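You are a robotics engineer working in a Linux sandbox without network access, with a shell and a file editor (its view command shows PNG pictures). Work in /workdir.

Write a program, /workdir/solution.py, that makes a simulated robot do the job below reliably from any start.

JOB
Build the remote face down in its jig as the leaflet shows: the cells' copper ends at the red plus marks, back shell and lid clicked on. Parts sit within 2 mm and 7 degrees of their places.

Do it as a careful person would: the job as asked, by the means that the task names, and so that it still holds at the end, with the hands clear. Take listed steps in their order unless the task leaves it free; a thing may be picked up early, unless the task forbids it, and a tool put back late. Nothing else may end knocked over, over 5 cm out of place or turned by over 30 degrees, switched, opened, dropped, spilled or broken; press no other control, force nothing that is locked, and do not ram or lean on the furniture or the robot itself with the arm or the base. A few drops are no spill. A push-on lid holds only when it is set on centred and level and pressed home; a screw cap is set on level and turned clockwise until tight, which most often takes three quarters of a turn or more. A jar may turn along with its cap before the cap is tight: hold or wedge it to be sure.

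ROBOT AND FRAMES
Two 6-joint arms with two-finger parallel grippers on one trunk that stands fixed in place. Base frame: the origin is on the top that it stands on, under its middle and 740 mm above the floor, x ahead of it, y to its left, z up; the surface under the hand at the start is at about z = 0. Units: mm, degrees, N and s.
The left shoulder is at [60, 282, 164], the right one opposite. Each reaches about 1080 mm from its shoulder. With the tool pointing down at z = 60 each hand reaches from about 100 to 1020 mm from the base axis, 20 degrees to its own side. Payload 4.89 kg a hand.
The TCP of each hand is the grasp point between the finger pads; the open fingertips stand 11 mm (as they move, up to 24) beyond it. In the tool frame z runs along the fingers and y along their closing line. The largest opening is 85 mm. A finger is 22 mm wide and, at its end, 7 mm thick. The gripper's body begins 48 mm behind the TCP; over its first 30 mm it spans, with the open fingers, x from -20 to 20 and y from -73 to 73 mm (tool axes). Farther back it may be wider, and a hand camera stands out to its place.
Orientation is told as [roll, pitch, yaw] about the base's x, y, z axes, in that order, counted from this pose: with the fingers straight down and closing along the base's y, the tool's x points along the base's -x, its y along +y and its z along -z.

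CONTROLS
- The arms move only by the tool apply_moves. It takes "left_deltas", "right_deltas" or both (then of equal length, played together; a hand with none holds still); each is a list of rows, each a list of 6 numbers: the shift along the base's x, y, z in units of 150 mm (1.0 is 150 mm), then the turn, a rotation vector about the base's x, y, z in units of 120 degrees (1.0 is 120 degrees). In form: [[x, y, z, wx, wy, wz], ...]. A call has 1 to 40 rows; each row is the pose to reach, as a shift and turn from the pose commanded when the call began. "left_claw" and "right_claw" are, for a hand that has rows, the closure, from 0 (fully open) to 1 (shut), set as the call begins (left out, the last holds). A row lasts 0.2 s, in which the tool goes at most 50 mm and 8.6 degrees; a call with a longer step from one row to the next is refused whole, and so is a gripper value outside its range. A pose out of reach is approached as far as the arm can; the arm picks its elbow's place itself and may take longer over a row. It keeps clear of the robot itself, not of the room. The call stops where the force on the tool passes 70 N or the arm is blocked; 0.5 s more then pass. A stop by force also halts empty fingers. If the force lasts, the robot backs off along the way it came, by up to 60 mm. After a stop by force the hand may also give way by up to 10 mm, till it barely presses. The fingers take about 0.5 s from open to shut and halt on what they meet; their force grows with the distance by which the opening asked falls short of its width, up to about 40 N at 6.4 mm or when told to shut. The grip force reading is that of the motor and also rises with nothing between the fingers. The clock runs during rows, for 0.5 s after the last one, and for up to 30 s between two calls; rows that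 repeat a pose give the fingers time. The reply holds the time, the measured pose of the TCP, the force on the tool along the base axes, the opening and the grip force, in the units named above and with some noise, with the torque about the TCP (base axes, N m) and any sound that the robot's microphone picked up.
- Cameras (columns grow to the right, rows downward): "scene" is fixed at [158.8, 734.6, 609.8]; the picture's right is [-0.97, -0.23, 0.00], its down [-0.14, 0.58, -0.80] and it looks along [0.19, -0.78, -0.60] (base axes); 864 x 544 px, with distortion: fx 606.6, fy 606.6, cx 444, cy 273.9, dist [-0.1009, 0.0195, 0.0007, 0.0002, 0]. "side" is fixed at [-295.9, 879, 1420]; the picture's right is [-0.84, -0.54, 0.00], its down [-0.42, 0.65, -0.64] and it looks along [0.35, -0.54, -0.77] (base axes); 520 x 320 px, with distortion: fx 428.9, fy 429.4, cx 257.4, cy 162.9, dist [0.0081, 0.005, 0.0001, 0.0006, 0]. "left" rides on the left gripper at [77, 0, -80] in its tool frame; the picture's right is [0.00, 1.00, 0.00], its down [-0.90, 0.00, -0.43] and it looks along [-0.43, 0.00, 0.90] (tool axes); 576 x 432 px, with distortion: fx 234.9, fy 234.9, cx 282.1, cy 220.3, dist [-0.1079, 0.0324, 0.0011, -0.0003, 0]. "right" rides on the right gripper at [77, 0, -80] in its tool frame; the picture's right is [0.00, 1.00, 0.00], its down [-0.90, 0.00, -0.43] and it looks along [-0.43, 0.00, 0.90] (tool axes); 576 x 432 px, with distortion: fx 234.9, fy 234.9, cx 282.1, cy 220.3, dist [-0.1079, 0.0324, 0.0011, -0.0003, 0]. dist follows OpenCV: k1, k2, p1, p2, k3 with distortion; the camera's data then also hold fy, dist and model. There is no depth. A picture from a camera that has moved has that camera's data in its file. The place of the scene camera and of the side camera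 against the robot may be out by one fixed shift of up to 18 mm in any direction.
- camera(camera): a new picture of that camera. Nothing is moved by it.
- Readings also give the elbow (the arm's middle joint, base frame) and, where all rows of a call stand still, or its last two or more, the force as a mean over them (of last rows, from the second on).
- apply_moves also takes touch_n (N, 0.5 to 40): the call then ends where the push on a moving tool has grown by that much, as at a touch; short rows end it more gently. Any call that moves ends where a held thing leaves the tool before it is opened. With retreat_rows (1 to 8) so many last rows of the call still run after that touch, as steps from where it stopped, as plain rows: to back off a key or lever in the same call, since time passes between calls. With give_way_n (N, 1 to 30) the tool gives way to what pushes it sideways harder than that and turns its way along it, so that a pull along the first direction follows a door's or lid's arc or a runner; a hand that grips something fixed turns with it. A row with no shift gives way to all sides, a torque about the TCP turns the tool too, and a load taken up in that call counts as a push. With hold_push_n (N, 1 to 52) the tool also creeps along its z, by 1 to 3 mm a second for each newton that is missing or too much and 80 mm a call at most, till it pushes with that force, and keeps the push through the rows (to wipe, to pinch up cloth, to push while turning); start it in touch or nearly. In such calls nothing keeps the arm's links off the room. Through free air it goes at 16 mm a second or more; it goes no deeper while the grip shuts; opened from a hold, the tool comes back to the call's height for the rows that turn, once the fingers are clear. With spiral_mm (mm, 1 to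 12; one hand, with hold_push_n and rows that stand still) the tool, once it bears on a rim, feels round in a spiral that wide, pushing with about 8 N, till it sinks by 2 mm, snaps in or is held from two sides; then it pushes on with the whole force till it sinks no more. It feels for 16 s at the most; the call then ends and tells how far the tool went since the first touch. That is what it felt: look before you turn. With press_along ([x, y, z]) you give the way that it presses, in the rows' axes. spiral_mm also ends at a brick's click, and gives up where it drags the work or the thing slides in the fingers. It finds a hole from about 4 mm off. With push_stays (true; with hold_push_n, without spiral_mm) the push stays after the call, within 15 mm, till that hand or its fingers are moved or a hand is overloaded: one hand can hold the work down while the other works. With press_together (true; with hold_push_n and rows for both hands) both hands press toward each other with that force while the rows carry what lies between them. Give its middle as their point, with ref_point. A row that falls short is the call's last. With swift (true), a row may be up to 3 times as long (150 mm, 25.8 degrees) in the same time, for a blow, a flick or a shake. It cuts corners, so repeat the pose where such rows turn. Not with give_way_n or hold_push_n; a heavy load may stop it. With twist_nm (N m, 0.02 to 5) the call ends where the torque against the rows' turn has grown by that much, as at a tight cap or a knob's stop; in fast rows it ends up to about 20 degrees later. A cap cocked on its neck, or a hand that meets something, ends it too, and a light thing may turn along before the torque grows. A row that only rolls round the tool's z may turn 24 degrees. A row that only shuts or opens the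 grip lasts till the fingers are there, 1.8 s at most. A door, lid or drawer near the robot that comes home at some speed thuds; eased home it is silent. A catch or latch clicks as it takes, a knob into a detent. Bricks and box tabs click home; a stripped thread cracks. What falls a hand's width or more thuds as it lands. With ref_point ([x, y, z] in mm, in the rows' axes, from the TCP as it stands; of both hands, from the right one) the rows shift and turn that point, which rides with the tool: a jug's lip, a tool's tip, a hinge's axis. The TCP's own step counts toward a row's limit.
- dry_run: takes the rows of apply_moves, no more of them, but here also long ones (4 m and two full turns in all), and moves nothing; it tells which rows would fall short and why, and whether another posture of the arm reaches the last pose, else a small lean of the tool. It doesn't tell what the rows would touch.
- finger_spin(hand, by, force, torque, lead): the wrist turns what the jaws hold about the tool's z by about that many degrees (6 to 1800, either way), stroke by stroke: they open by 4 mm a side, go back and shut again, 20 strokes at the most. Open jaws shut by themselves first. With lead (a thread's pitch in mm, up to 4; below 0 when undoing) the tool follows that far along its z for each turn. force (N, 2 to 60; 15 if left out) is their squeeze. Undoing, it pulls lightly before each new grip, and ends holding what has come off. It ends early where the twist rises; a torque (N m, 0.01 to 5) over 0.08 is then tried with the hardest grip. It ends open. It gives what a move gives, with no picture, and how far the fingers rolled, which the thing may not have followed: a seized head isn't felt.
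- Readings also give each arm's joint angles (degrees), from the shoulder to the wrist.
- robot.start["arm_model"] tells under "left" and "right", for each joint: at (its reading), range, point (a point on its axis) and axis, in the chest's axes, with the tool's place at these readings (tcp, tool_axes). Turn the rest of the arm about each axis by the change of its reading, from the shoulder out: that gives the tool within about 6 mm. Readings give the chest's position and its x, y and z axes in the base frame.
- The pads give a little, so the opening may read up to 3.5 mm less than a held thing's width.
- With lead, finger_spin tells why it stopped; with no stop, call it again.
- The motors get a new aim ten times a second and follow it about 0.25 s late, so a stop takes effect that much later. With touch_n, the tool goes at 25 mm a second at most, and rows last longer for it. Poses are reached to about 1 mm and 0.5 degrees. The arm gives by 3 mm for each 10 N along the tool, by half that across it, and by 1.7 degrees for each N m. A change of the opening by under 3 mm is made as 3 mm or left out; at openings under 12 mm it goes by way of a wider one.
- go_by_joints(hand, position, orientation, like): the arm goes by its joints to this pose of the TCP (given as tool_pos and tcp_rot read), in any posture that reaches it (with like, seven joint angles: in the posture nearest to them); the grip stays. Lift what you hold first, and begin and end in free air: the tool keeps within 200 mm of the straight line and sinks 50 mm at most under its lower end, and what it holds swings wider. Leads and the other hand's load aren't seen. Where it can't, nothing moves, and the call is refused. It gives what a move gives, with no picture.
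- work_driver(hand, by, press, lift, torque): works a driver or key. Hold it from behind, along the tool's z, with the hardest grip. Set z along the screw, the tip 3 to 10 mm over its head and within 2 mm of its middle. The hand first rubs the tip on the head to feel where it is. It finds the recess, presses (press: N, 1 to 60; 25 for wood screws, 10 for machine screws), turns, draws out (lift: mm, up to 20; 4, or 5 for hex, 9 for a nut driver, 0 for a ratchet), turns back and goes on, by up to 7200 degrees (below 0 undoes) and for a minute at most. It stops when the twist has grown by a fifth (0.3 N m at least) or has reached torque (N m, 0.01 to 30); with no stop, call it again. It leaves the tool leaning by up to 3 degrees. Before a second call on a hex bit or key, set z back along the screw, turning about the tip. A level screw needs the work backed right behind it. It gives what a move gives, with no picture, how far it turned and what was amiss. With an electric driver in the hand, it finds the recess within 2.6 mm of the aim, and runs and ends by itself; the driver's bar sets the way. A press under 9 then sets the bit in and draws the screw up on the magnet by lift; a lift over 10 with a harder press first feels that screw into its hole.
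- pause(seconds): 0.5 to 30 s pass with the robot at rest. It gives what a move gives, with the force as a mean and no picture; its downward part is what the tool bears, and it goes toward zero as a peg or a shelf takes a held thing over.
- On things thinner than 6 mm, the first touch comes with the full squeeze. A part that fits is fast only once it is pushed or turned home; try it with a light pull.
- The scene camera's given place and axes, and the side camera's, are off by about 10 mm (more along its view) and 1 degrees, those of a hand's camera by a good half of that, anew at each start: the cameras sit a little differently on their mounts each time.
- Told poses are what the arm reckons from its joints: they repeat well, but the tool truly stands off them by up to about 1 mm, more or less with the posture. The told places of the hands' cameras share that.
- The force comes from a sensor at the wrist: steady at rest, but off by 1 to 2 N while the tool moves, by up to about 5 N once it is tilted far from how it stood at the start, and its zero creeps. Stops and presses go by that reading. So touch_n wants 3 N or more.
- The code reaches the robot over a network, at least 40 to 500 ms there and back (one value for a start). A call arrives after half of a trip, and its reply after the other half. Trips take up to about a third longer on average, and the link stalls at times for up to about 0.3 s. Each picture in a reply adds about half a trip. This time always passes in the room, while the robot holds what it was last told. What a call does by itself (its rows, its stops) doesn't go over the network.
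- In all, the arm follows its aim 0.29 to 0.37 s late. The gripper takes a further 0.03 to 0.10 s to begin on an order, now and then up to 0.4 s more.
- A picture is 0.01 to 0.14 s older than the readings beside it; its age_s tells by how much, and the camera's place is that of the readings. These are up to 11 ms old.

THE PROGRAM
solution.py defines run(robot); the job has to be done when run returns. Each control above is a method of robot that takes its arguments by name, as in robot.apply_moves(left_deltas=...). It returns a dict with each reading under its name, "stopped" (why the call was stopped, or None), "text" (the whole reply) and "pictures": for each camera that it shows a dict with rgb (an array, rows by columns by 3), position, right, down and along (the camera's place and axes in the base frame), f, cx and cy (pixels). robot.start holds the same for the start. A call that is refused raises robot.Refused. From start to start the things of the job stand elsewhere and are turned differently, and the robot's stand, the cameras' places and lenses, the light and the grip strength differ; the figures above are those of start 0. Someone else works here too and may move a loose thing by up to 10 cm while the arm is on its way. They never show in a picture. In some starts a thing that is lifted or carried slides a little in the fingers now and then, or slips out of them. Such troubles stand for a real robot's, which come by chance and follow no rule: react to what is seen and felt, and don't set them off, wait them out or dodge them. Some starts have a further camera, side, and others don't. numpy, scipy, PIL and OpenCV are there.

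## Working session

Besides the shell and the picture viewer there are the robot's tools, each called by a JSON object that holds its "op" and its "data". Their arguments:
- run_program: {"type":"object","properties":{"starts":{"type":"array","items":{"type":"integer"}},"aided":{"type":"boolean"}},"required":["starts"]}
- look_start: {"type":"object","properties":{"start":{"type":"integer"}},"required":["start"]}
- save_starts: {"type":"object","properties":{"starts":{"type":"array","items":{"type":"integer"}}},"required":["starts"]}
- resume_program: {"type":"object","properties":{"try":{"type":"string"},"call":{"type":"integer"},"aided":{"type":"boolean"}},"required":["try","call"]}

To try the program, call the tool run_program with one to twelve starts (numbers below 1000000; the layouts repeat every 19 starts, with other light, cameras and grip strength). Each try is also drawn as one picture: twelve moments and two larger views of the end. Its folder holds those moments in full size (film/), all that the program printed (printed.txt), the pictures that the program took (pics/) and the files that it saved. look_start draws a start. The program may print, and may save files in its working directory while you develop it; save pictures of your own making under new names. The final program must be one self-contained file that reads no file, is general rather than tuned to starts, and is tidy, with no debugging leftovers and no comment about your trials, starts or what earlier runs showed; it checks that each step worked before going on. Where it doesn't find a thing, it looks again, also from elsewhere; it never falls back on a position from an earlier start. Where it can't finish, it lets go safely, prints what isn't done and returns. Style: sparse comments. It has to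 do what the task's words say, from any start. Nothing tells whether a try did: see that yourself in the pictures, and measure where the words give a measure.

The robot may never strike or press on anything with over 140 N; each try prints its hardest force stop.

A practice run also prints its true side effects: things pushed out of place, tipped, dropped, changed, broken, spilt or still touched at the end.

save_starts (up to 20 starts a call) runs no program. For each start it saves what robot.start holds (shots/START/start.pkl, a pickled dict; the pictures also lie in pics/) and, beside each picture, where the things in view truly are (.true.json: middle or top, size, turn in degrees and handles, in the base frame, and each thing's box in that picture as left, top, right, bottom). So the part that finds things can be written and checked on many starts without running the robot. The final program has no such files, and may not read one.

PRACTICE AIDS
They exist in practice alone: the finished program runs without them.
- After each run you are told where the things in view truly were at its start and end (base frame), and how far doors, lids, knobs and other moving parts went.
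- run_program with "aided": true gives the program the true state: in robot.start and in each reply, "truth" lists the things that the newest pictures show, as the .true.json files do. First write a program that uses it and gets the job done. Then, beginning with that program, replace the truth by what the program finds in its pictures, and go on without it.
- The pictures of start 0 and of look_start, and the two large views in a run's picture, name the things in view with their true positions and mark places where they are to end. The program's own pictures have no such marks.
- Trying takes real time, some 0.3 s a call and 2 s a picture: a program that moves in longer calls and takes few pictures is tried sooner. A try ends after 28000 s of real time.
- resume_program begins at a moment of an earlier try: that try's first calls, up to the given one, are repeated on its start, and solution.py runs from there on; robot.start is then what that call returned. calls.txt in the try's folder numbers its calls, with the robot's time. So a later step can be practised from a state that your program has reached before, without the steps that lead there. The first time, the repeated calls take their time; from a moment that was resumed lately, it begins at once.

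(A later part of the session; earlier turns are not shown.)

View /workdir/tmp/m.png

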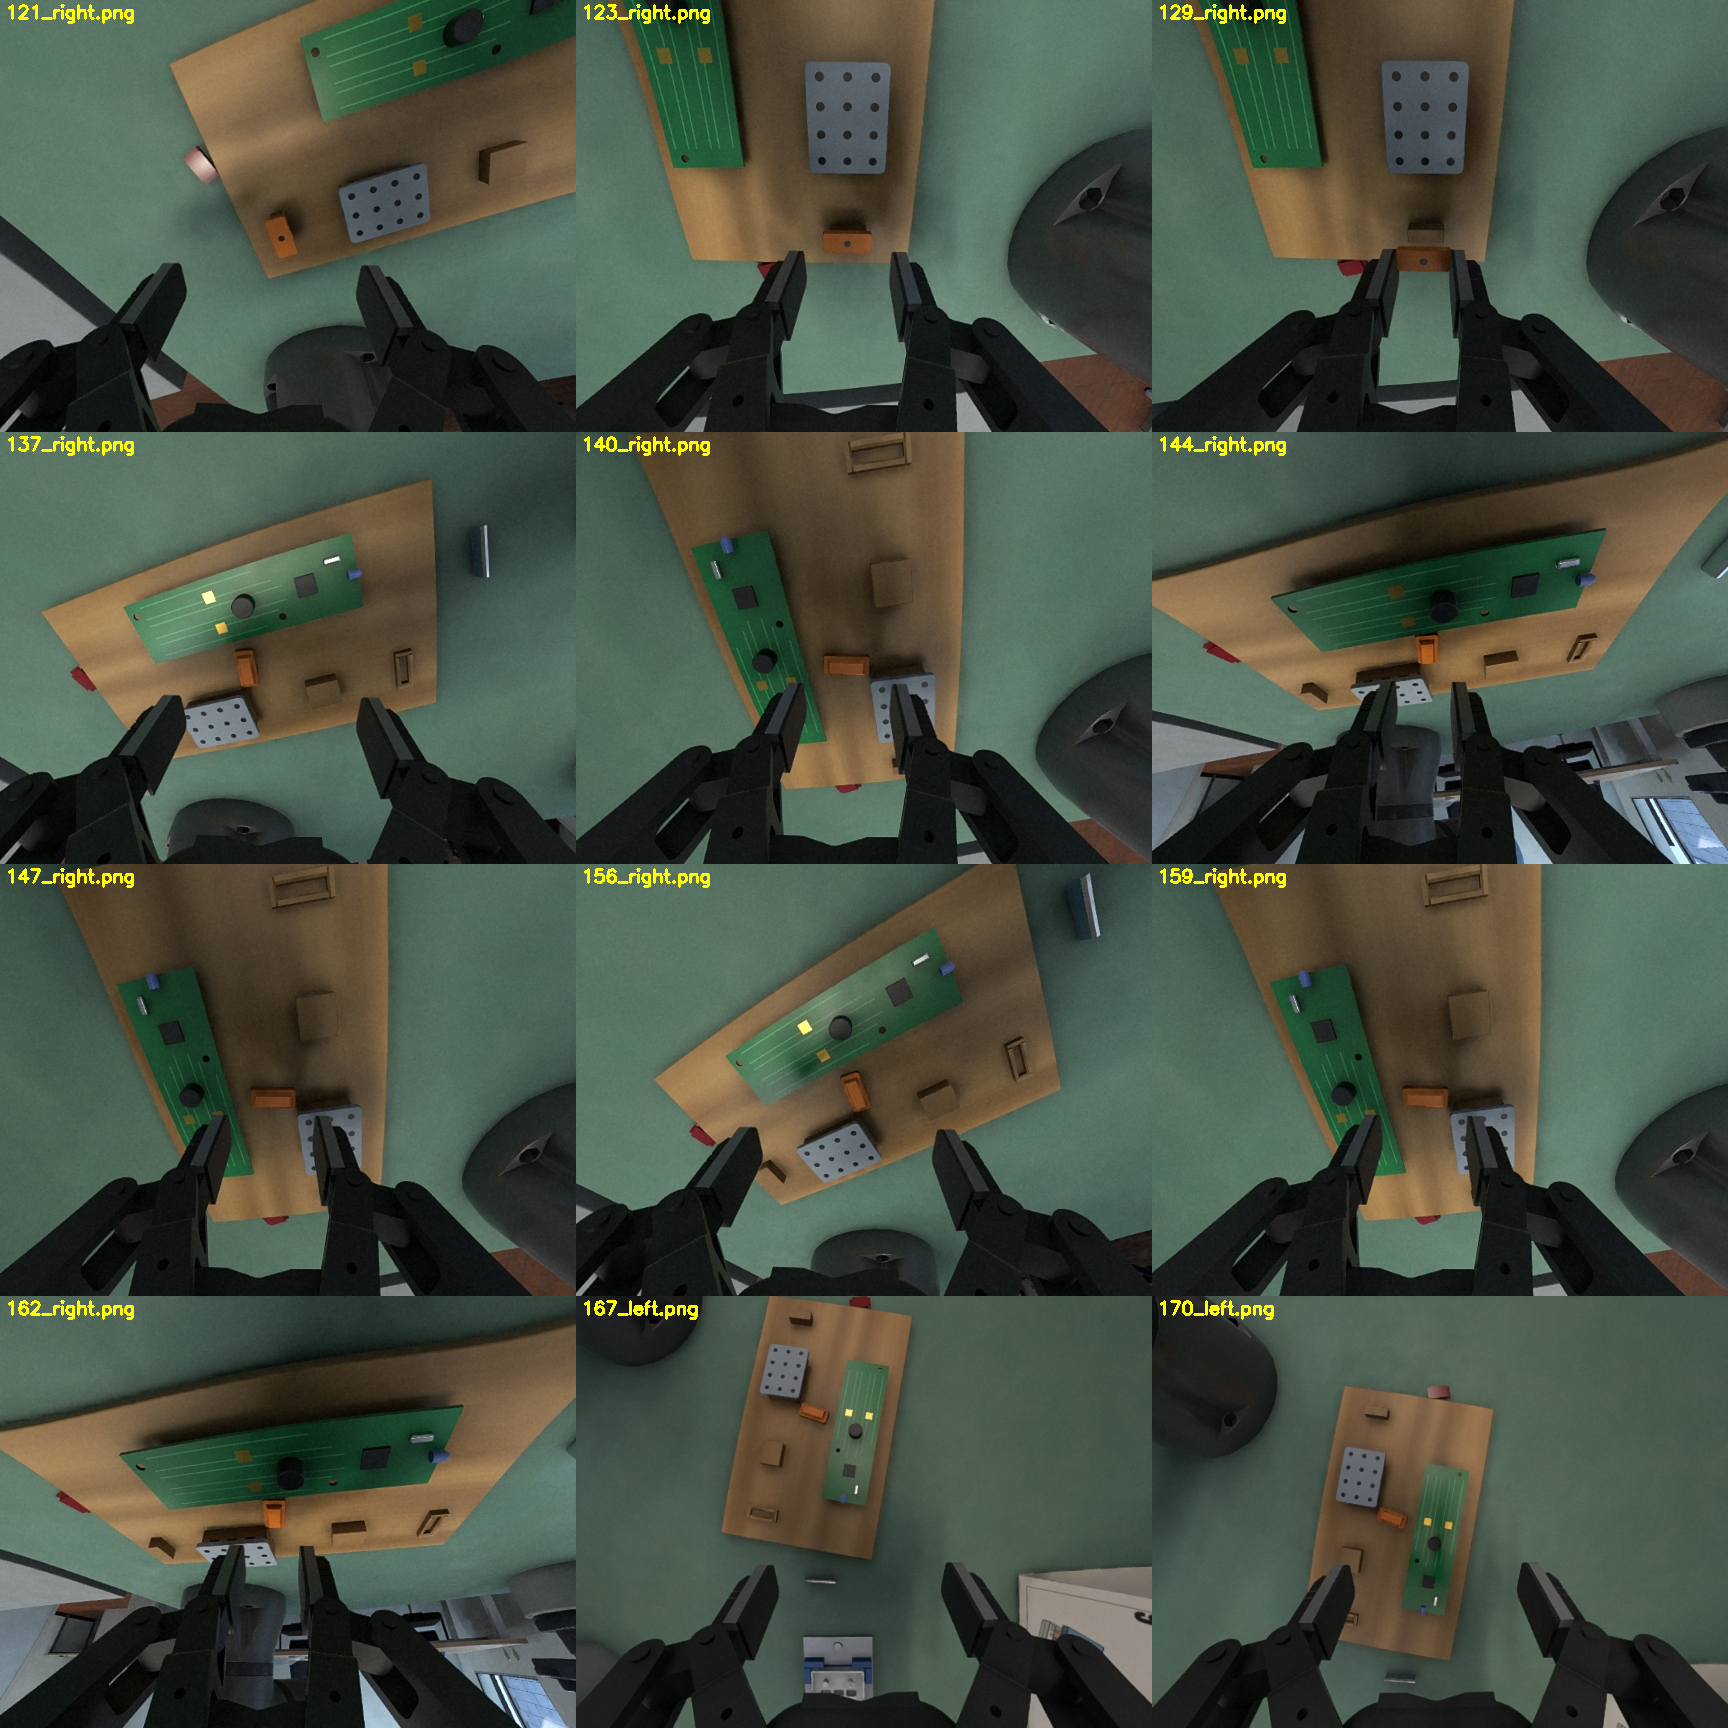

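```bash
cd /workdir; sed -n 292,402p src/p5_task.py; cat dev/mt.py dev/ls.py dev/rp.py
```

```text
        places = [tool_at(*take[:3, 3], yaw + turn) for turn in (70, -70, 40, -40)]
        places += [hand.looking_at(target, 150, yaw + turn, lean) for lean in (0, -20) for turn in (70, -70, 40, -40, 120, -120)]
        for U, opening in itertools.product(map(hand.raised, places), (FULL_OPENING, narrow)):
            if hand.clearance(U, opening) > 3 and hand.reaches(opening, hand.route(U, opening=opening), hand.route(take, U, opening=narrow)):
                return hand.travel(U, opening)
        return hand.travel(hand.raised(take), narrow)

    def examine(self, step):
        """Looks at the part from two sides and ends with the open fingers over it."""
        model, views = step.model, []
        if step not in self.places:
            self.find(step)
        for _ in range(6):
            grip, T = self.choose(step, self.places[step], views)
            views = [view for view in views if view.hand is self.hand]
            if not views:
                self.step_aside(T @ grip.tool, apply(T, model.middle))
                views = self.locate(step, [self.look('aside')])
                U = model.nearest(self.places[step], T)
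                if not views or model.lies_flat(T) or norm(apply(U - T, model.middle)[:2]) > 6 or turn_between(U, T) > 50:
                    continue
            self.hand.travel(self.over(model, T, grip), grip.width + 16)
            views = self.locate(step, views + [self.look('hover')])
            U = model.nearest(self.places[step], T)
            if len(views) > 1 and norm(U[:3, 3] - T[:3, 3]) < 5 and turn_between(U, T) < 12:
                return grip, U, views
        raise Stuck('it does not stay in one place')

    @staticmethod
    def headroom(model, T, grip):
        """How far the fingertips are under the part's top when they hold it."""
        tips = apply(T @ grip.tool, [[x, y * grip.width / 2, tip_reach(grip.width)] for x in (-11, 11) for y in (-1, 1)])
        return apply(T, model.corners)[:, 2].max() - tips[:, 2].min()

    def over(self, model, T, grip):
        """The tool pose from which the fingers come down on the part."""
        take = T @ grip.tool
        along_pads = np.array([0, 0, 1]) - take[2, 1] * take[:3, 1]
        height = self.headroom(model, T, grip) + max(9, 36 - apply(T, model.corners)[:, 2].max())
        return shifted(take, *height * along_pads / along_pads[2])

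    def slack(self, model, T, grip):
        """By how much the fingers may stop short of a grip and still hold the part."""
        return 0.33 * self.headroom(model, T, grip) if grip.use != DRAG else np.inf

    def pick(self, model, T, grip):
        hand = self.hand
        if tilt_of(T) < 3 or model is CELL and abs(T[2, 0]) < 0.1:
            T = levelled(T)
        if grip.use == HAND_OVER and abs(T[2, 0]) > 0.97:
            T = at_rest(model, T, pose(z=T[2, 3] + model.middle[2] * T[2, 2], pitch=-90 * np.sign(T[2, 0])), T[:3, 3] + [0, 0, 1e4])
        take = T @ grip.tool
        hand.travel(self.over(model, T, grip), grip.width + 12)
        if hand.feel(shifted(take, z=-2 * grip.on_table), 5, opening=grip.width + 6):
            note('touched on the way down', hand.tool[2, 3] - take[2, 3], self.slack(model, T, grip))
            if hand.tool[2, 3] - take[2, 3] > self.slack(model, T, grip) + grip.on_table:
                raise Stuck('something is in the way of the fingers')
        if not self.close_on(model, T):
            raise Stuck('the fingers did not get it')

    def drag(self, model, T, grip, motion):
        """Moves the part along with a light push of the shut fingertips on its top."""
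        hand, top = self.hand, T @ grip.tool
        hand.travel(self.over(model, T, grip), 0)
        if not hand.feel(shifted(top, z=apply(T, model.middle)[2] - apply(T, model.corners)[:, 2].max() - 3), 4, 2):
            raise Stuck('it is not under the fingers')
        goal = motion @ hand.tool
        goal[2, 3] = hand.tool[2, 3]
        hand.joggle((1.2,), 3, hand.between(hand.tool, goal, 2, 3), touch_n=15)
        note('dragged', untwist(inv(goal) @ hand.tool))
        hand.move(shifted(hand.tool, z=13), 8)

    def drag_clear(self, step, T, grip, views):
        """Drags a part that can't be gripped where it lies toward the open table."""
        inward, top = OPEN_TABLE - T[:3, 3], T @ grip.tool

        def merit(way):
            return sum(bareness(step.model, T, view, way) for view in views) + 0.03 * way @ inward / max(norm(inward), 100)
        in_vain = sum(width == 0 for _, width in self.failures(T))
        for way in sorted(np.c_[compass(16), np.zeros(16)], key=merit, reverse=True)[2 * in_vain % 8:]:
            motion = pose(*DRAG_LENGTH * way)
            if self.hand.clearance(motion @ top, 0) > 3 and self.hand.reaches(FULL_OPENING, [top, motion @ top]):
                note('drag', motion)
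                self.drag(step.model, T, grip, motion)
                self.places[step] = self.landing(step.model, motion @ T)
                return
        raise Stuck('there is no room to drag it')

    def landing(self, model, T):
        """Where a part that is let go at T is to be expected."""
        U = model.grounded(T)
        points = np.vstack([model.corners, model.edges[:, :3]])
        return shifted(U, z=self.lift_over_work(apply(inv(self.jig[self.hand]) @ U, points)))

    def bare_spots(self):
        """Places on the open table, the freest first."""
        taken = np.array([T[:3, 3] for _, T in self.things() + self.stands])
        spots = [OPEN_TABLE + [x, y, 0] for x in (-30, 0, 30) for y in range(-90, 91, 30)]
        return sorted(spots, key=lambda spot: 0.5 * spot[0] - norm(taken - spot).min())

    def parking_poses(self, hand):
        """Tool poses that have the held part on bare table, the best first."""
        (model, held), poses = hand.load, []
        tool = tool_at(0, 0, 0, split_turn(hand.tool)[0]) if hand.grip.on_table else hand.tool
        for (rank, spot), turn in itertools.product(enumerate(self.bare_spots()), range(-90, 91, 30)):
            part = pose(yaw=turn) @ tool @ held
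            T = model.grounded(shifted(part, *spot - apply(part, model.middle))) @ inv(held)
            room = min(hand.clearance(U, hand.grip.width + 16) for U in (T, hand.raised(T)))
            if room > 0:
                overlap = lift_over(hand.underside(T), self.things() + self.stands, 12)
                poses.append((3 * overlap + rank + abs(turn) / 10 + max(0, 30 - room), T))
import sys,cv2,numpy as np,glob
run=sys.argv[1]; out=sys.argv[2]; ns=sys.argv[3:]
ims=[]
for n in ns:
    f=glob.glob(f'runs/{run}/pics/{int(n):03d}_*.png')[0]
    im=cv2.imread(f); im=cv2.resize(im,(576,432))
    cv2.putText(im,f.split('/')[-1],(5,18),0,0.6,(0,255,255),2); ims.append(im)
while len(ims)%3: ims.append(np.zeros_like(ims[0]))
cv2.imwrite(out,np.vstack([np.hstack(ims[i:i+3]) for i in range(0,len(ims),3)]))
exec(open('/workdir/dev/rp.py').read())
run=sys.argv[1]; out=[]
for n in numbers(run)[18:]:
    f=glob.glob(f'/workdir/runs/{run}/pics/{n:03d}_*.json')[0]; j=json.load(open(f))
    C=np.eye(4); C[:3,:3]=np.array([j['right'],j['down'],j['along']]).T; C[:3,3]=j['position']; T=C@inv(NOMINAL_MOUNT)
    out.append(f"{n}{f.split('_')[-1][0]}({T[0,3]:.0f},{T[1,3]:.0f},{T[2,3]:.0f})")
print(' '.join(out))
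"""replay from a run's pics"""
import glob,json,sys,types,warnings,os
warnings.simplefilter('ignore')
SRC=os.environ.get('SRC','src')
exec(''.join(open(f).read() for f in sorted(glob.glob(f'/workdir/{SRC}/p[1-5]_*.py'))))
np.set_printoptions(precision=2,suppress=True,linewidth=170)
def fmt(w):
    e=Rotation.from_matrix(w[:3,:3]).as_euler('xyz',degrees=True)
    return f'<{w[0,3]:.1f} {w[1,3]:.1f} {w[2,3]:.1f} r{e[0]:.1f} p{e[1]:.1f} y{e[2]:.1f}>'
class FH:
    def __init__(s,name): s.name=name; s.mount=NOMINAL_MOUNT.copy(); s.room=ROOM; s.opening=85.2
ROOM=Room([np.array([60,282.]),np.array([60,-282.])]); ROOM.left,ROOM.right,ROOM.front=600,-650,700
ROOM.leaflet=pose(800,yaw=-90); ROOM.leaflet_boxes=LEAFLET.boxes
H={n:FH(n) for n in ('left','right')}
def load(run,n,opening=85.2):
    f=glob.glob(f'/workdir/runs/{run}/pics/{n:03d}_*.png')[0]; name=f.split('_')[-1][:-4]
    j=json.load(open(f[:-3]+'json')); j['rgb']=cv2.imread(f)[...,::-1]
    C=np.eye(4); C[:3,:3]=Rotation.from_matrix(np.array([j['right'],j['down'],j['along']]).T).as_matrix(); C[:3,3]=j['position']
    h=H[name]; h.tool=C@inv(NOMINAL_MOUNT); h.opening=opening
    return View(j,h)
def calib(run,ns):
    views=[load(run,n) for n in ns]
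    scores,poses=zip(*map(find_jig,views))
    jig,q=fit_mount(views[0].hand,views,poses)
    print('calib',fmt(jig),q,untwist(inv(NOMINAL_MOUNT)@views[0].hand.mount)); return jig
def numbers(run,name=''): return sorted(int(os.path.basename(f)[:3]) for f in glob.glob(f'/workdir/runs/{run}/pics/*_{name}*.png') if os.path.basename(f)[:3]!='000')
def draw(view,items,box=None,s=3):
    im=np.clip(view.rgb[...,::-1]*1.3,0,255).astype(np.uint8); im=cv2.resize(im,None,fx=s,fy=s,interpolation=cv2.INTER_CUBIC)
    for m,T,c in items:
        for p in view.visible_edges(m,T)[1]: cv2.circle(im,tuple(np.int32((p+0.5)*s)),1,c,-1)
    return im if box is None else im[box[1]*s:box[3]*s,box[0]*s:box[2]*s]
import pickle
class FR:
    class Refused(Exception): pass
    def __init__(s): s.start=pickle.load(open('/workdir/shots/0/start.pkl','rb'))
def put_tool(job,h,T,opening=None):
    job.link.readings[h.name+'_tool_pos']=T[:3,3].tolist(); job.link.readings[h.name+'_tcp_rot']=Rotation.from_matrix((T@DOWN)[:3,:3]).as_euler('xyz',degrees=True).tolist()
    if opening is not None: job.link.readings[h.name+'_gripper_width']=opening
def jview(job,run,n,opening=85.2):
    v=load(run,n,opening); h=getattr(job,v.hand.name); v.hand=h; put_tool(job,h,v.tool,opening); put_tool(job,h.other,h.other.rest,85.2); job.hand=h; return v
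def rebuild(run):
    """the job's state after the survey, from the run's pictures"""
    job=Job(FR()); f=f'/workdir/tmp/state_{run}.pkl'
    if not os.path.exists(f):
        views=[]
        for name in ('right','left'):
            ns=numbers(run,name)[:9]; h=getattr(job,name)
            job.room.widen(jview(job,run,ns[0]))
            vs=[jview(job,run,n) for n in ns[1:4]]
            job.jig[h],q=fit_mount(h,vs,[find_jig(v)[1] for v in vs]); print(name,ns,q)
            vs=[jview(job,run,n) for n in ns[4:9]]; job.room.widen(vs[-1]); views+=vs
        job.room.leaflet,job.room.leaflet_boxes=find_leaflet(views),LEAFLET.boxes
        for step in sorted(STEPS,key=lambda step:(step.model in (WINDOW,PLATE),-np.prod(step.model.high-step.model.low))): job.spot(step,views)
        s=job
        pickle.dump(dict(call=0,placed=0,hand='left',mounts={h.name:h.mount.tolist() for h in (s.left,s.right)},jig={h.name:T.tolist() for h,T in s.jig.items()},
            room=[float(s.room.left),float(s.room.right),float(s.room.front),s.room.leaflet.tolist()],places={STEPS.index(k):T.tolist() for k,T in s.places.items()}),open(f,'wb'))
    R=pickle.load(open(f,'rb'))
    for h in (job.left,job.right): h.mount=np.array(R['mounts'][h.name]); job.jig[h]=np.array(R['jig'][h.name])
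    job.room.left,job.room.right,job.room.front=R['room'][:3]; job.room.leaflet=np.array(R['room'][3]); job.room.leaflet_boxes=LEAFLET.boxes
    job.places={STEPS[k]:np.array(T) for k,T in R['places'].items()}
    job.stands=[(np.array([[-70,70,-70,70,0,STANDS_Z]]),pose(*T[:2,3])) for T in job.places.values() if T[2,3]>10]
    return job
def note(*w): print('  ',*[fmt(x) if isinstance(x,np.ndarray) and x.shape==(4,4) else f'{x:.2f}' if isinstance(x,(float,np.floating)) else x for x in w])
def show_options(job,step,T,n=6,views=()):
    for c,h,g,U,take,put in sorted(job.options(step,T,views),key=first)[:n]:
        print(f'     {c:.0f} {h.name} {g.use} w{g.width} gc{g.cost:.0f} take {fmt(take@DOWN)} room {min(h.clearance(shifted(V,z=z),g.width+14,h.other.rest) for V in (take,) for z in (0,40)):.0f}')
```

```bash
cd /workdir; cat src/p3_vision.py
```

```text
# ---------------------------------------------------------------- vision

# Colours are logarithms of red / green, blue / green and green. The ranges are counted from the table's colour.
TABLE_HUE = np.array([-0.23, -0.14])
COLOURS = {
    'table': ((-0.13, -0.07, -1.2), (0.07, 0.12, 0.6)),
    'neutral': ((0.13, 0.09, -3.0), (0.3, 0.25, 2.0)),
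    'paper': ((0.21, 0.04, 0.15), (0.3, 0.12, 1.0)),
    'dark': ((0.05, -0.05, -9.0), (0.4, 0.35, -0.8)),
    'navy': ((-0.5, 0.38, -1.5), (0.1, 1.2, 0.2)),
    'blue': ((-0.12, 0.26, -0.7), (0.1, 0.5, 1.0)),
    'wood': ((0.42, -0.38, -1.3), (0.58, -0.13, 0.6)),
    'brown': ((0.42, -1.5, -3.0), (1.2, -0.17, 0.6)),
    'green': ((-3.0, -1.5, -1.5), (-0.03, -0.09, 1.0)),
    'orange': ((0.68, -3.0, -1.0), (1.5, -0.38, 1.0)),
    'copper': ((0.64, -1.5, -1.5), (1.1, -0.22, 0.5)),
    'pink': ((0.48, 0.27, -1.2), (1.3, 0.8, 0.6)),
    'bright pink': ((0.48, 0.33, -0.8), (1.05, 0.8, 0.6)),
    'red': ((0.42, 0.06, -3.0), (3.0, 0.6, 0.6)),
}
BLENDS = {'ground': ('table', 'wood'), 'plain': ('ground', 'neutral')}
COLOUR_FADE = (0.08, 0.08, 0.35)
GRID = 4
RECOGNISED, CONVINCING = 1.1, 1.5


def read(image, pixels):
    return cv2.remap(image, *pixels, cv2.INTER_LINEAR)


class View:
    """A picture of a hand camera with the hand's pose."""

    def __init__(self, picture, hand):
        self.hand, self.tool, self.opening = hand, hand.tool, hand.opening
        self.lens = [float(v) for v in (picture['f'], picture['fy'], picture['cx'], picture['cy'], *picture['dist'])]
        self.rgb = picture['rgb'].astype(np.float32)
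        self.gripper = gripper_boxes(self.opening)
        self.grid = np.mgrid[GRID // 2:self.rgb.shape[0]:GRID, GRID // 2:self.rgb.shape[1]:GRID][::-1].transpose(1, 2, 0)

    @property
    def camera(self):
        return self.tool @ self.hand.mount

    def through_lens(self, x, y, depth):
        depth = np.maximum(depth, 1e-3)
        x, y = np.clip(x / depth, -2, 2), np.clip(y / depth, -2, 2)
        fx, fy, cx, cy, k1, k2, p1, p2, k3 = self.lens
        r = x * x + y * y
        s = 1 + r * (k1 + r * (k2 + r * k3)) + 2 * p1 * y + 2 * p2 * x
        return fx * (x * s + p2 * r) + cx, fy * (y * s + p1 * r) + cy

    def project(self, points, camera=None):
        C = self.camera if camera is None else camera
        return np.stack(self.through_lens(*((points - C[:3, 3]) @ C[:3, :3]).T), -1)

    def pixels(self, poses, points):
        """The columns and rows at which the points are seen, for each of many poses."""
        to_camera = (inv(self.camera) @ poses)[:, :3].transpose(1, 0, 2).astype(np.float32)
        return self.through_lens(*to_camera @ np.c_[points, np.ones(len(points))].T.astype(np.float32))

    def on_plane(self, pixels, z):
        fx, fy, cx, cy, *distortion = self.lens
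        K = np.array([[fx, 0, cx], [0, fy, cy], [0, 0, 1]])
        flat = cv2.undistortPoints(np.array(pixels, float).reshape(-1, 1, 2), K, np.array(distortion))[:, 0]
        rays = np.c_[flat, np.ones(len(flat))] @ self.camera[:3, :3].T
        eye = self.camera[:3, 3]
        return eye + rays * ((eye[2] - z) / np.maximum(-rays[:, 2], 0.05))[:, None]

    def hidden(self, points, T, boxes):
        to_local = inv(T)
        return blocked(apply(to_local, points), apply(to_local, self.camera[:3, 3]), boxes)

    def colours(self):
        red, green, blue = np.log(cv2.GaussianBlur(self.rgb, (0, 0), 0.7) + 3).transpose(2, 0, 1)
        colours = np.dstack([red - green, blue - green, green])
        table = colours[(abs(colours[..., :2] - TABLE_HUE) < 0.1).all(2)]
        return colours - (np.median(table, 0) if len(table) > 5000 else np.r_[TABLE_HUE, np.median(green)]).astype(np.float32)

    def mask(self, chosen):
        return cv2.resize(chosen.reshape(self.grid.shape[:2]).astype(np.float32), self.rgb.shape[1::-1])

    def past_fingers(self):
        hidden = self.hidden(self.on_plane(self.grid, 10), self.tool, self.gripper[:-2] + [-1, 1] * 3)
        return self.mask(~hidden & (self.grid[..., 1].ravel() < 0.9 * len(self.rgb)))

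    def free(self):
        """Where the picture shows the bench, and neither the fingers nor the leaflet or a wall."""
        room, ground = self.hand.room, self.on_plane(self.grid, 10)
        return self.past_fingers * self.mask(room.holds(ground) & ~self.hidden(ground, room.leaflet, room.leaflet_boxes + [-8, 8, -5, 0, 0, 0]))

    @functools.lru_cache(maxsize=48)
    def likeness(self, colour, blur=0.0):
        """From 0 to 1, how well each pixel has the colour.

        A 'spot' is anything small that stands out; 'sheen' is a streak that is bluer than both its sides.
        """
        if blur:
            like = cv2.GaussianBlur(self.likeness(colour), (0, 0), blur)
        elif colour in BLENDS:
            like = np.maximum(*map(self.likeness, BLENDS[colour]))
        elif colour == 'sheen':
            disc = cv2.getStructuringElement(cv2.MORPH_ELLIPSE, (15, 15))
            rise = cv2.morphologyEx(cv2.GaussianBlur(self.colours[..., 1], (0, 0), 1.0), cv2.MORPH_TOPHAT, disc)
            like = np.clip((rise - np.median(rise) - 0.012) / 0.06, 0, 1)
        elif colour == 'spot':
            fine = self.colours * np.float32([2.5, 2.5, 1])
            around = (cv2.medianBlur(np.clip(fine * 32 + 128.5, 0, 255).astype(np.uint8), 17) - np.float32(128)) / 32
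            like = np.clip((norm(fine - around) - 0.12) / 0.25, 0, 1)
        else:
            like = 1
            for channel, low, high, fade in zip(cv2.split(self.colours), *COLOURS[colour], COLOUR_FADE):
                like = like * np.clip(1 - np.maximum(low - channel, channel - high) / fade, 0, 1)
        return like.astype(np.float32)

    def sample(self, image, T, points):
        return read(image, self.pixels(T[None], np.array(points, float)))[0]

    def shows(self, model, T):
        return self.sample(self.free, T, model.corners).min() > 0.5

    def match(self, model, poses, blur=0.7, masked=True):
        """How well the colours fit the model at each of the poses, 1 at best."""
        total, probes = 0, model.probes[model.posture(poses[0])]
        for colour, weight, points in probes:
            pixels = [self.pixels(poses, p) for p in points]
            like = functools.reduce(np.minimum, [read(self.likeness(colour, blur), p) for p in pixels])
            seen = read(self.free if masked else self.past_fingers, pixels[0])
            total = total + weight * (like * seen).sum(1) / np.maximum(seen.sum(1), 0.7 * seen.shape[1])
        return total / sum(max(0, probe[1]) for probe in probes)

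    def visible_edges(self, model, T, screens=()):
        """The model's edge samples that are in sight: point, pixel and direction in the picture."""
        point, along, facing, radius = np.split(model.edges, [3, 6, 9], axis=1)
        ray = apply(inv(T), self.camera[:3, 3]) - point
        side = np.cross(along, ray)
        point = point + radius * side / norm(side)[:, None]
        world = apply(T, point)
        pixel = self.project(world)
        tangent = self.project(apply(T, point + 0.1 * along)) - pixel
        seen = (pixel > 10).all(1) & (pixel < np.array(self.rgb.shape[1::-1]) - 10).all(1) & (norm(tangent) > 0.03)
        seen &= (facing * ray).sum(1) >= 0.25 * norm(facing) * norm(ray)
        seen &= ~self.hidden(world, T, model.boxes)
        if model.name != 'fingers':
            seen &= ~self.hidden(world, self.tool, self.gripper + [-0.7, 0.7, 0, 0, 0, 0.5])
        for other, at in screens:
            seen &= ~self.hidden(world, at, other.boxes + [-0.5, 0.5] * 3)
        return point[seen], pixel[seen], tangent[seen] / norm(tangent[seen])[:, None]

    def gradients(self):
        smooth = cv2.GaussianBlur(self.rgb, (0, 0), 0.9)
        scale = 8 * (cv2.blur(smooth.mean(2), (7, 7)) + 0.3 * self.rgb.mean())[..., None]
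        x, y = (cv2.Sobel(smooth, cv2.CV_32F, *order) / scale for order in ((1, 0), (0, 1)))
        return np.dstack([(y * y).sum(2), -2 * (x * y).sum(2), (x * x).sum(2)])

    def edge_match(self, edges, poses):
        """For each pose, the share of the given edge samples that fall on an edge running their way."""
        point, (tx, ty) = edges[0], edges[2].T
        if len(point) < 5:
            return np.zeros(len(poses))
        yy, xy, xx = cv2.split(read(self.gradients, self.pixels(poses, point)))
        slope = np.sqrt(np.maximum((tx * tx - ty * ty) * (yy - xx) + 2 * tx * ty * xy, 0))
        return (slope / (slope + 0.1)).mean(1)

    def find_edges(self, model, T, reach, screens=()):
        """For the model's visible edge samples: point, nearest edge pixel, edge normal and weight."""
        point, pixel, tangent = self.visible_edges(model, T, screens)
        if not len(point):
            return point, pixel, tangent, np.zeros(0)
        normal = tangent[:, ::-1] * [1, -1]
        offsets = np.arange(-reach - 1, reach + 1.01, 0.25)
        profile = 0
        for k in (-1, 0, 1):
            at = (pixel[:, None] + normal[:, None] * offsets[:, None] + k * tangent[:, None]).astype(np.float32)
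            profile = profile + cv2.remap(self.rgb, at[..., 0], at[..., 1], cv2.INTER_CUBIC) / 3
        slope = 4 * norm(ndimage.gaussian_filter1d(profile, 2.0, axis=1, order=1, mode='nearest'))
        slope /= profile.mean((1, 2))[:, None] + 0.3 * self.rgb.mean()
        inner = offsets[1:-1]
        peak = (slope[:, 1:-1] >= slope[:, :-2]) & (slope[:, 1:-1] > slope[:, 2:]) & (abs(inner) <= reach)
        merit = peak * slope[:, 1:-1] * np.exp(-0.5 * (inner / (0.6 * reach)) ** 2)
        best = merit.argmax(1) + 1
        a, b, c = (slope[np.arange(len(best)), best + k] for k in (-1, 0, 1))
        shift = offsets[best] + 0.125 * np.clip((a - c) / np.minimum(a - 2 * b + c, -1e-9), -1, 1)
        return point, pixel + normal * shift[:, None], normal, (merit.max(1) > 0) * np.clip((b - 0.03) / 0.15, 0, 1)

    def edge_errors(self, found, T, camera=None):
        point, pixel, normal, _ = found
        return ((self.project(apply(T, point), camera) - pixel) * normal).sum(1)


def solve(errors, weights, x, spread, scale, rounds=3):
    """Robust Gauss-Newton steps with a prior around zero; returns the solution and its covariance."""
    prior = 0.5 / np.asarray(spread, float) ** 2
    for _ in range(rounds):
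        e = errors(x)
        J = np.array([(errors(x + 1e-3 * d) - e) * 1e3 for d in np.eye(len(x))]).T
        w = weights / (1 + (e / scale) ** 2)
        H = J.T @ (J * w[:, None]) + np.diag(prior)
        x = x - np.linalg.solve(H, J.T @ (w * e) + prior * x)
    return x, inv(H)


def varied(model, T, axes):
    """A function that shifts T along the axes and turns it about the model's middle."""
    frame = axes.copy()
    frame[:3, 3] = apply(T, model.middle)
    local = inv(frame) @ T
    return lambda x: frame @ twist(x) @ local


def fit_edges(model, guess, views, spread, screens=(), axes=pose(), reaches=(3, 2, 1.5, 1.5)):
    """Refines a pose; also returns the share of the visible edges that lie where the model has them."""
    at, x = varied(model, guess, axes), np.zeros(6)
    for reach in reaches:
        found = [view.find_edges(model, at(x), reach, screens) for view in views]
        weights = np.concatenate([f[3] for f in found])
        if weights.sum() < 5:
            return guess, 0.0

        def errors(x):
            T = at(x)
            return np.concatenate([view.edge_errors(f, T) for view, f in zip(views, found)])
        x, _ = solve(errors, weights, x, spread, max(0.35, reach / 4), 2)
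    return at(x), float(np.mean(weights * np.exp(-0.5 * (errors(x) / 0.5) ** 2)))


def climb(model, guess, score, spread, axes=pose(), rounds=5):
    """Random search for a better pose."""
    at, x, random = varied(model, guess, axes), np.zeros(6), np.random.default_rng(0)
    for k in range(rounds):
        tries = x + random.normal(size=(300, 6)) * spread * 0.6 ** k
        tries[0] = x
        x = tries[score(at(tries)).argmax()]
    return at(x)


def colour_match(model, views, poses, blur=0.7):
    return sum(view.match(model, poses, blur) for view in views) / len(views)


def refine(model, guess, views, spread, screens=()):
    """Brings a rough pose onto the part by colours and edges; returns a score, 2 at best, and the pose."""
    edges = [view.visible_edges(model, guess, screens) for view in views]
    T = climb(model, guess, lambda poses: sum(view.match(model, poses) + view.edge_match(e, poses)
                                              for view, e in zip(views, edges)), np.array(spread) * (np.array(spread) > 0.6))
    T, quality = fit_edges(model, T, views, spread, screens)
    return quality + colour_match(model, views, T[None])[0], T


def thinned(points, spacing):
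    return points[np.sort(np.unique(np.round(points[:, :2] / spacing) @ [1, 1e5], return_index=True)[1])]


def search(model, views, rests, where=None, count=3, effort=30000):
    """Rough poses, anywhere in the first view, at which the colours suit the model best."""
    turns = twist(np.outer(np.arange(0, 360 / len(model.symmetries), 7.5), np.eye(6)[5]))
    view, starts, scores = views[0], [], []
    for rest in rests:
        colour, _, points = model.probes[model.posture(rest)][0]
        anchor = points[0][norm(points[0] - model.middle).argmin()]
        like = view.likeness(colour, 0.7) * view.free
        pixels = np.argwhere(like > 0.45)
        if not len(pixels):
            continue
        pixels = pixels[np.argsort(-view.likeness(colour, 1.5)[tuple(pixels.T)])]
        seeds, spacing = thinned(view.on_plane(pixels[:, ::-1], apply(rest, anchor)[2]), 2.0), 2.0
        seeds = seeds[where(seeds)] if where else seeds
        while len(seeds) * len(turns) > effort:
            spacing *= 1.2
            seeds = thinned(seeds, spacing)
        if len(seeds):
            poses = np.repeat((turns @ rest)[None], len(seeds), 0)
            poses[..., :3, 3] += seeds[:, None] - carry(turns @ rest, anchor[None])[:, 0]
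            starts.append(poses.reshape(-1, 4, 4))
            scores.append(colour_match(model, views, starts[-1], 1.5))
    if not starts:
        return []
    starts, scores, found = np.concatenate(starts), np.concatenate(scores), []
    while len(found) < count and scores.max() > 0.2:
        best = scores.argmax()
        found.append(climb(model, starts[best], functools.partial(colour_match, model, views), np.array([4, 4, 0, 0, 0, 4]), rounds=4))
        pixels = view.project(carry(starts, model.middle[None])[:, 0])
        scores[norm(pixels - pixels[best]) < 0.6 * norm(view.project(apply(found[-1], model.corners)) - pixels[best]).max()] = 0
    return found


def recognise(model, views, doubts, guesses=()):
    """The likeliest pose of a part in any of the views, as (score, pose, view).

    Each doubt is (model, pose, penalty): something else is there, or the part was looked for there in vain.
    """
    fits = []
    for view in views:
        def penalty(points):
            return sum(cost * view.hidden(points, T, other.bounds) for other, T, cost in doubts) + np.zeros(len(points))
        for T in [*guesses, *search(model, [view], model.rests, lambda p: penalty(p) == 0),
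                  *search(model, [view], model.rests + model.perches, lambda p: penalty(p) > 0, 2)]:
            score, T = refine(model, T, [view], [2, 2, 3, 2, 2, 3])
            score -= penalty(apply(T, model.middle)[None])[0] + model.doubt * (1 + 1.5 * model.lies_flat(T))
            fits.append((score, T, view))
    return max(fits, key=first, default=(0, None, None))


def at_rest(model, T, rest, eye):
    """The pose that looks like T from the eye, but lies as the rest does."""
    middle, level = apply(T, model.middle), apply(rest, model.middle)
    axis = int(model.posture(rest) != ON_END)
    U = pose(yaw=np.angle(complex(*T[:2, axis]) / complex(*rest[:2, axis]), deg=True)) @ rest
    return shifted(U, *(eye + (middle - eye) * (eye[2] - level[2]) / (eye[2] - middle[2]) - apply(U, model.middle)))


def sunk(model, T, screens):
    """How far the pose has the part inside the table, or its middle inside the work."""
    in_work = lift_over(apply(T, model.middle)[None], [(other.boxes, at) for other, at in screens], 0)
    return max(in_work, -1 - apply(T, model.edges[:, :3])[:, 2].min())


def after_fall(model, guess, views, screens):
    """Fits of a part that lies near the guess, but may have landed at any height, tilted or upside down."""
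    view, fits, tilted = views[0], [], 0.18 if model.lies_flat(guess) else 0.08
    middle = view.project(apply(guess, model.middle)[None])
    reach = 1.5 * norm(view.project(apply(guess, model.corners)) - middle).max()
    lies = {tuple(np.round(rest[2, :3])): rest for rest in model.rests if model.posture(rest) in (model.posture(guess), UPRIGHT)}
    for lie in map(model.grounded, [*lies.values(), *model.tumbles]):
        rough = [T for z in range(0, 36, 4)
                 for T in search(model, views, [shifted(lie, z=z)], lambda p: norm(view.project(p) - middle) < reach, 1, 4000)]
        for T in sorted(rough, key=lambda T: -colour_match(model, views, T[None])[0])[:2]:
            for U in [T, model.half_turned(T, 'yaw')][:3 - len(model.symmetries)]:
                for spread, doubt in (([2, 2, 3, 0.2, 0.2, 3], 0.02), ([3, 3, 4, 12, 12, 4], tilted), ([2, 2, 2, 5, 5, 3], tilted)):
                    score, U = refine(model, U, views, spread, screens)
                    fits.append((score - doubt, U))
    return fits


def settle_on(model, guess, views, screens=(), disturbed=False):
    """The best of the ways in which the part may lie at about this place, as (score, pose)."""
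    eye, flat = views[0].camera[:3, 3], model.lies_flat(guess)
    guesses = [guess] if flat or len(model.symmetries) > 1 else [guess, model.half_turned(guess, 'yaw')]
    rests = [rest for rest in model.rests + model.perches if model.posture(rest) == model.posture(guess)] or [model.grounded(UPSIDE_DOWN)]
    fits = [refine(model, at_rest(model, T, rest, eye), views, [2, 2, 0.4, 0.4, 0.4, 3], screens) for T in guesses for rest in rests]
    for T in guesses + [max(fits, key=first)[1]]:
        score, T = refine(model, T, views, [3, 3, 3, 4, 4, 4], screens)
        fits.append((score - (0.15 if len(views) == 1 or flat or model is PLATE else 0.06), T))
    if len(views) > 1 and (disturbed or max(fits, key=first)[0] < CONVINCING):
        fits += after_fall(model, guess, views, screens)
    return max(((score - 0.15 * min(sunk(model, T, screens), 4), T) for score, T in fits), key=first)


def swivelled(guess, view):
    """The circuit board hangs by its round capacitor, and may have turned about it."""
    angles = np.arange(-25, 25.1, 0.25)
    poses = guess @ pose(3) @ twist(np.outer(angles, np.eye(6)[5])) @ pose(-3)
    return poses[(view.match(BOARD_SIDES, poses, masked=False) - 0.004 * abs(angles)).argmax()]


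def track(model, held, view):
    """How a held part sits in the fingers now, given how it sat before."""
    guess = swivelled(view.tool @ held, view) if model is BOARD else view.tool @ held
    edges = view.visible_edges(model, guess)

    def unlikely(poses):
        return 0.006 * norm(carry(poses, model.corners) - apply(guess, model.corners)).mean(1) ** 1.5
    slid = climb(model, guess, lambda poses: view.edge_match(edges, poses) + 0.3 * view.match(model, poses) - unlikely(poses),
                 np.array([4, 0, 3, 0, 7, 0]), view.tool)
    T, quality = fit_edges(model, guess, [view], [1, 0.4, 0.5, 0.7, 2, 0.6], axes=view.tool)
    slid, better = fit_edges(model, slid, [view], [1, 0.4, 1, 0.7, 2, 0.6], axes=view.tool)
    return inv(view.tool) @ (slid if better - unlikely(slid[None])[0] > quality + 0.1 else T)


def cramped(T, view):
    """Whether something stands close to the foot of a part that lies flat on the table or a board."""
    points = [(0, y, -z) for y in np.linspace(-20, 20, 9) for z in (5, 9, 13, 17)]
    ground, seen = view.sample(view.likeness('table' if T[2, 3] < 7 else 'ground'), T, points), view.sample(view.free, T, points)
    return T[2, 3] < 13 and ((1 - ground) * seen).mean() > 0.1


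def bareness(model, T, view, way):
    """How much bare table the view shows on this side of the part; anything else counts against it."""
    swept = np.vstack([apply(T, model.corners)[:, :2], apply(T, model.middle)[:2] + 18 * compass(12)])
    points = np.vstack([np.c_[swept, np.zeros(len(swept))] + distance * way for distance in range(10, 61, 10)])
    seen = view.sample(view.free, pose(), points) * ~view.hidden(points, T, model.bounds)
    return (seen * (view.sample(view.likeness('table', 1.5), pose(), points) - 0.88)).mean()


def table_points(view):
    bare = cv2.erode(view.likeness('table', 2), np.ones((3, 3)))
    points = view.on_plane(view.grid[bare[view.grid[..., 1], view.grid[..., 0]] > 0.6], 0)
    return points[points[:, 0] > 100]


def find_leaflet(views):
    def score(poses):
        return sum(view.match(LEAFLET, poses, 1.5, masked=False) for view in views)
    poses = twist([(x, y, 0, 0, 0, yaw) for x in range(480, 720, 8) for y in range(-300, 301, 40) for yaw in range(-130, -49, 4)])
    T = poses[score(poses).argmax()]
    for _ in range(3):
        T = climb(LEAFLET, T, score, np.array([80, 4, 0, 0, 0, 1.5]), T)
    return T


def find_jig(view):
    """The best fit of the jig; till the camera's mount is known, the jig may seem higher or lower than it is."""
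    rough = [T for z in (-20, -10, 0, 10, 20) for T in search(JIG, [view], [pose(z=z)], count=1, effort=15000)]
    fits = [refine(JIG, U, [view], [5, 5, 5, 2, 2, 2]) for T in rough for U in (T, JIG.half_turned(T, 'yaw'))]
    return max(fits, key=first, default=(0, None))


def fit_mount(hand, views, jig_poses):
    """Finds how the camera truly sits on the hand, from views of the jig and of the fingers."""
    jig = pose(*np.mean([T[:2, 3] for T in jig_poses], 0), 0, yaw_of(jig_poses[0]))
    spread = [20, 20, 0.4, 0.1, 0.1, 5, 10, 10, 10, 2, 2, 2]
    x = np.zeros(12)
    jig_edges = [view.find_edges(JIG, T, 1.5) for view, T in zip(views, jig_poses)]
    finger_edges = []
    for scale, reach in ((30, 0), (3, 0), (0.7, 3), (0.5, 2), (0.35, 1.5), (0.35, 1.5)):
        if reach:
            jig_edges = [view.find_edges(JIG, jig @ twist(x[:6]), reach) for view in views]
            finger_edges = [view.find_edges(finger_model(view.opening), view.tool, reach) for view in views]

        def errors(x):
            T, mount = jig @ twist(x[:6]), NOMINAL_MOUNT @ twist(x[6:])
            return np.concatenate([v.edge_errors(f, T, v.tool @ mount) for v, f in zip(views, jig_edges)]
                                  + [v.edge_errors(f, v.tool, v.tool @ mount) for v, f in zip(views, finger_edges)])
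        weights = np.concatenate([f[3] for f in jig_edges + finger_edges])
        x, _ = solve(errors, weights, x, spread, scale)
        hand.mount = NOMINAL_MOUNT @ twist(x[6:])
    return jig @ twist(x[:6]), float(np.mean(weights * np.exp(-0.5 * (errors(x) / 0.5) ** 2)))
```

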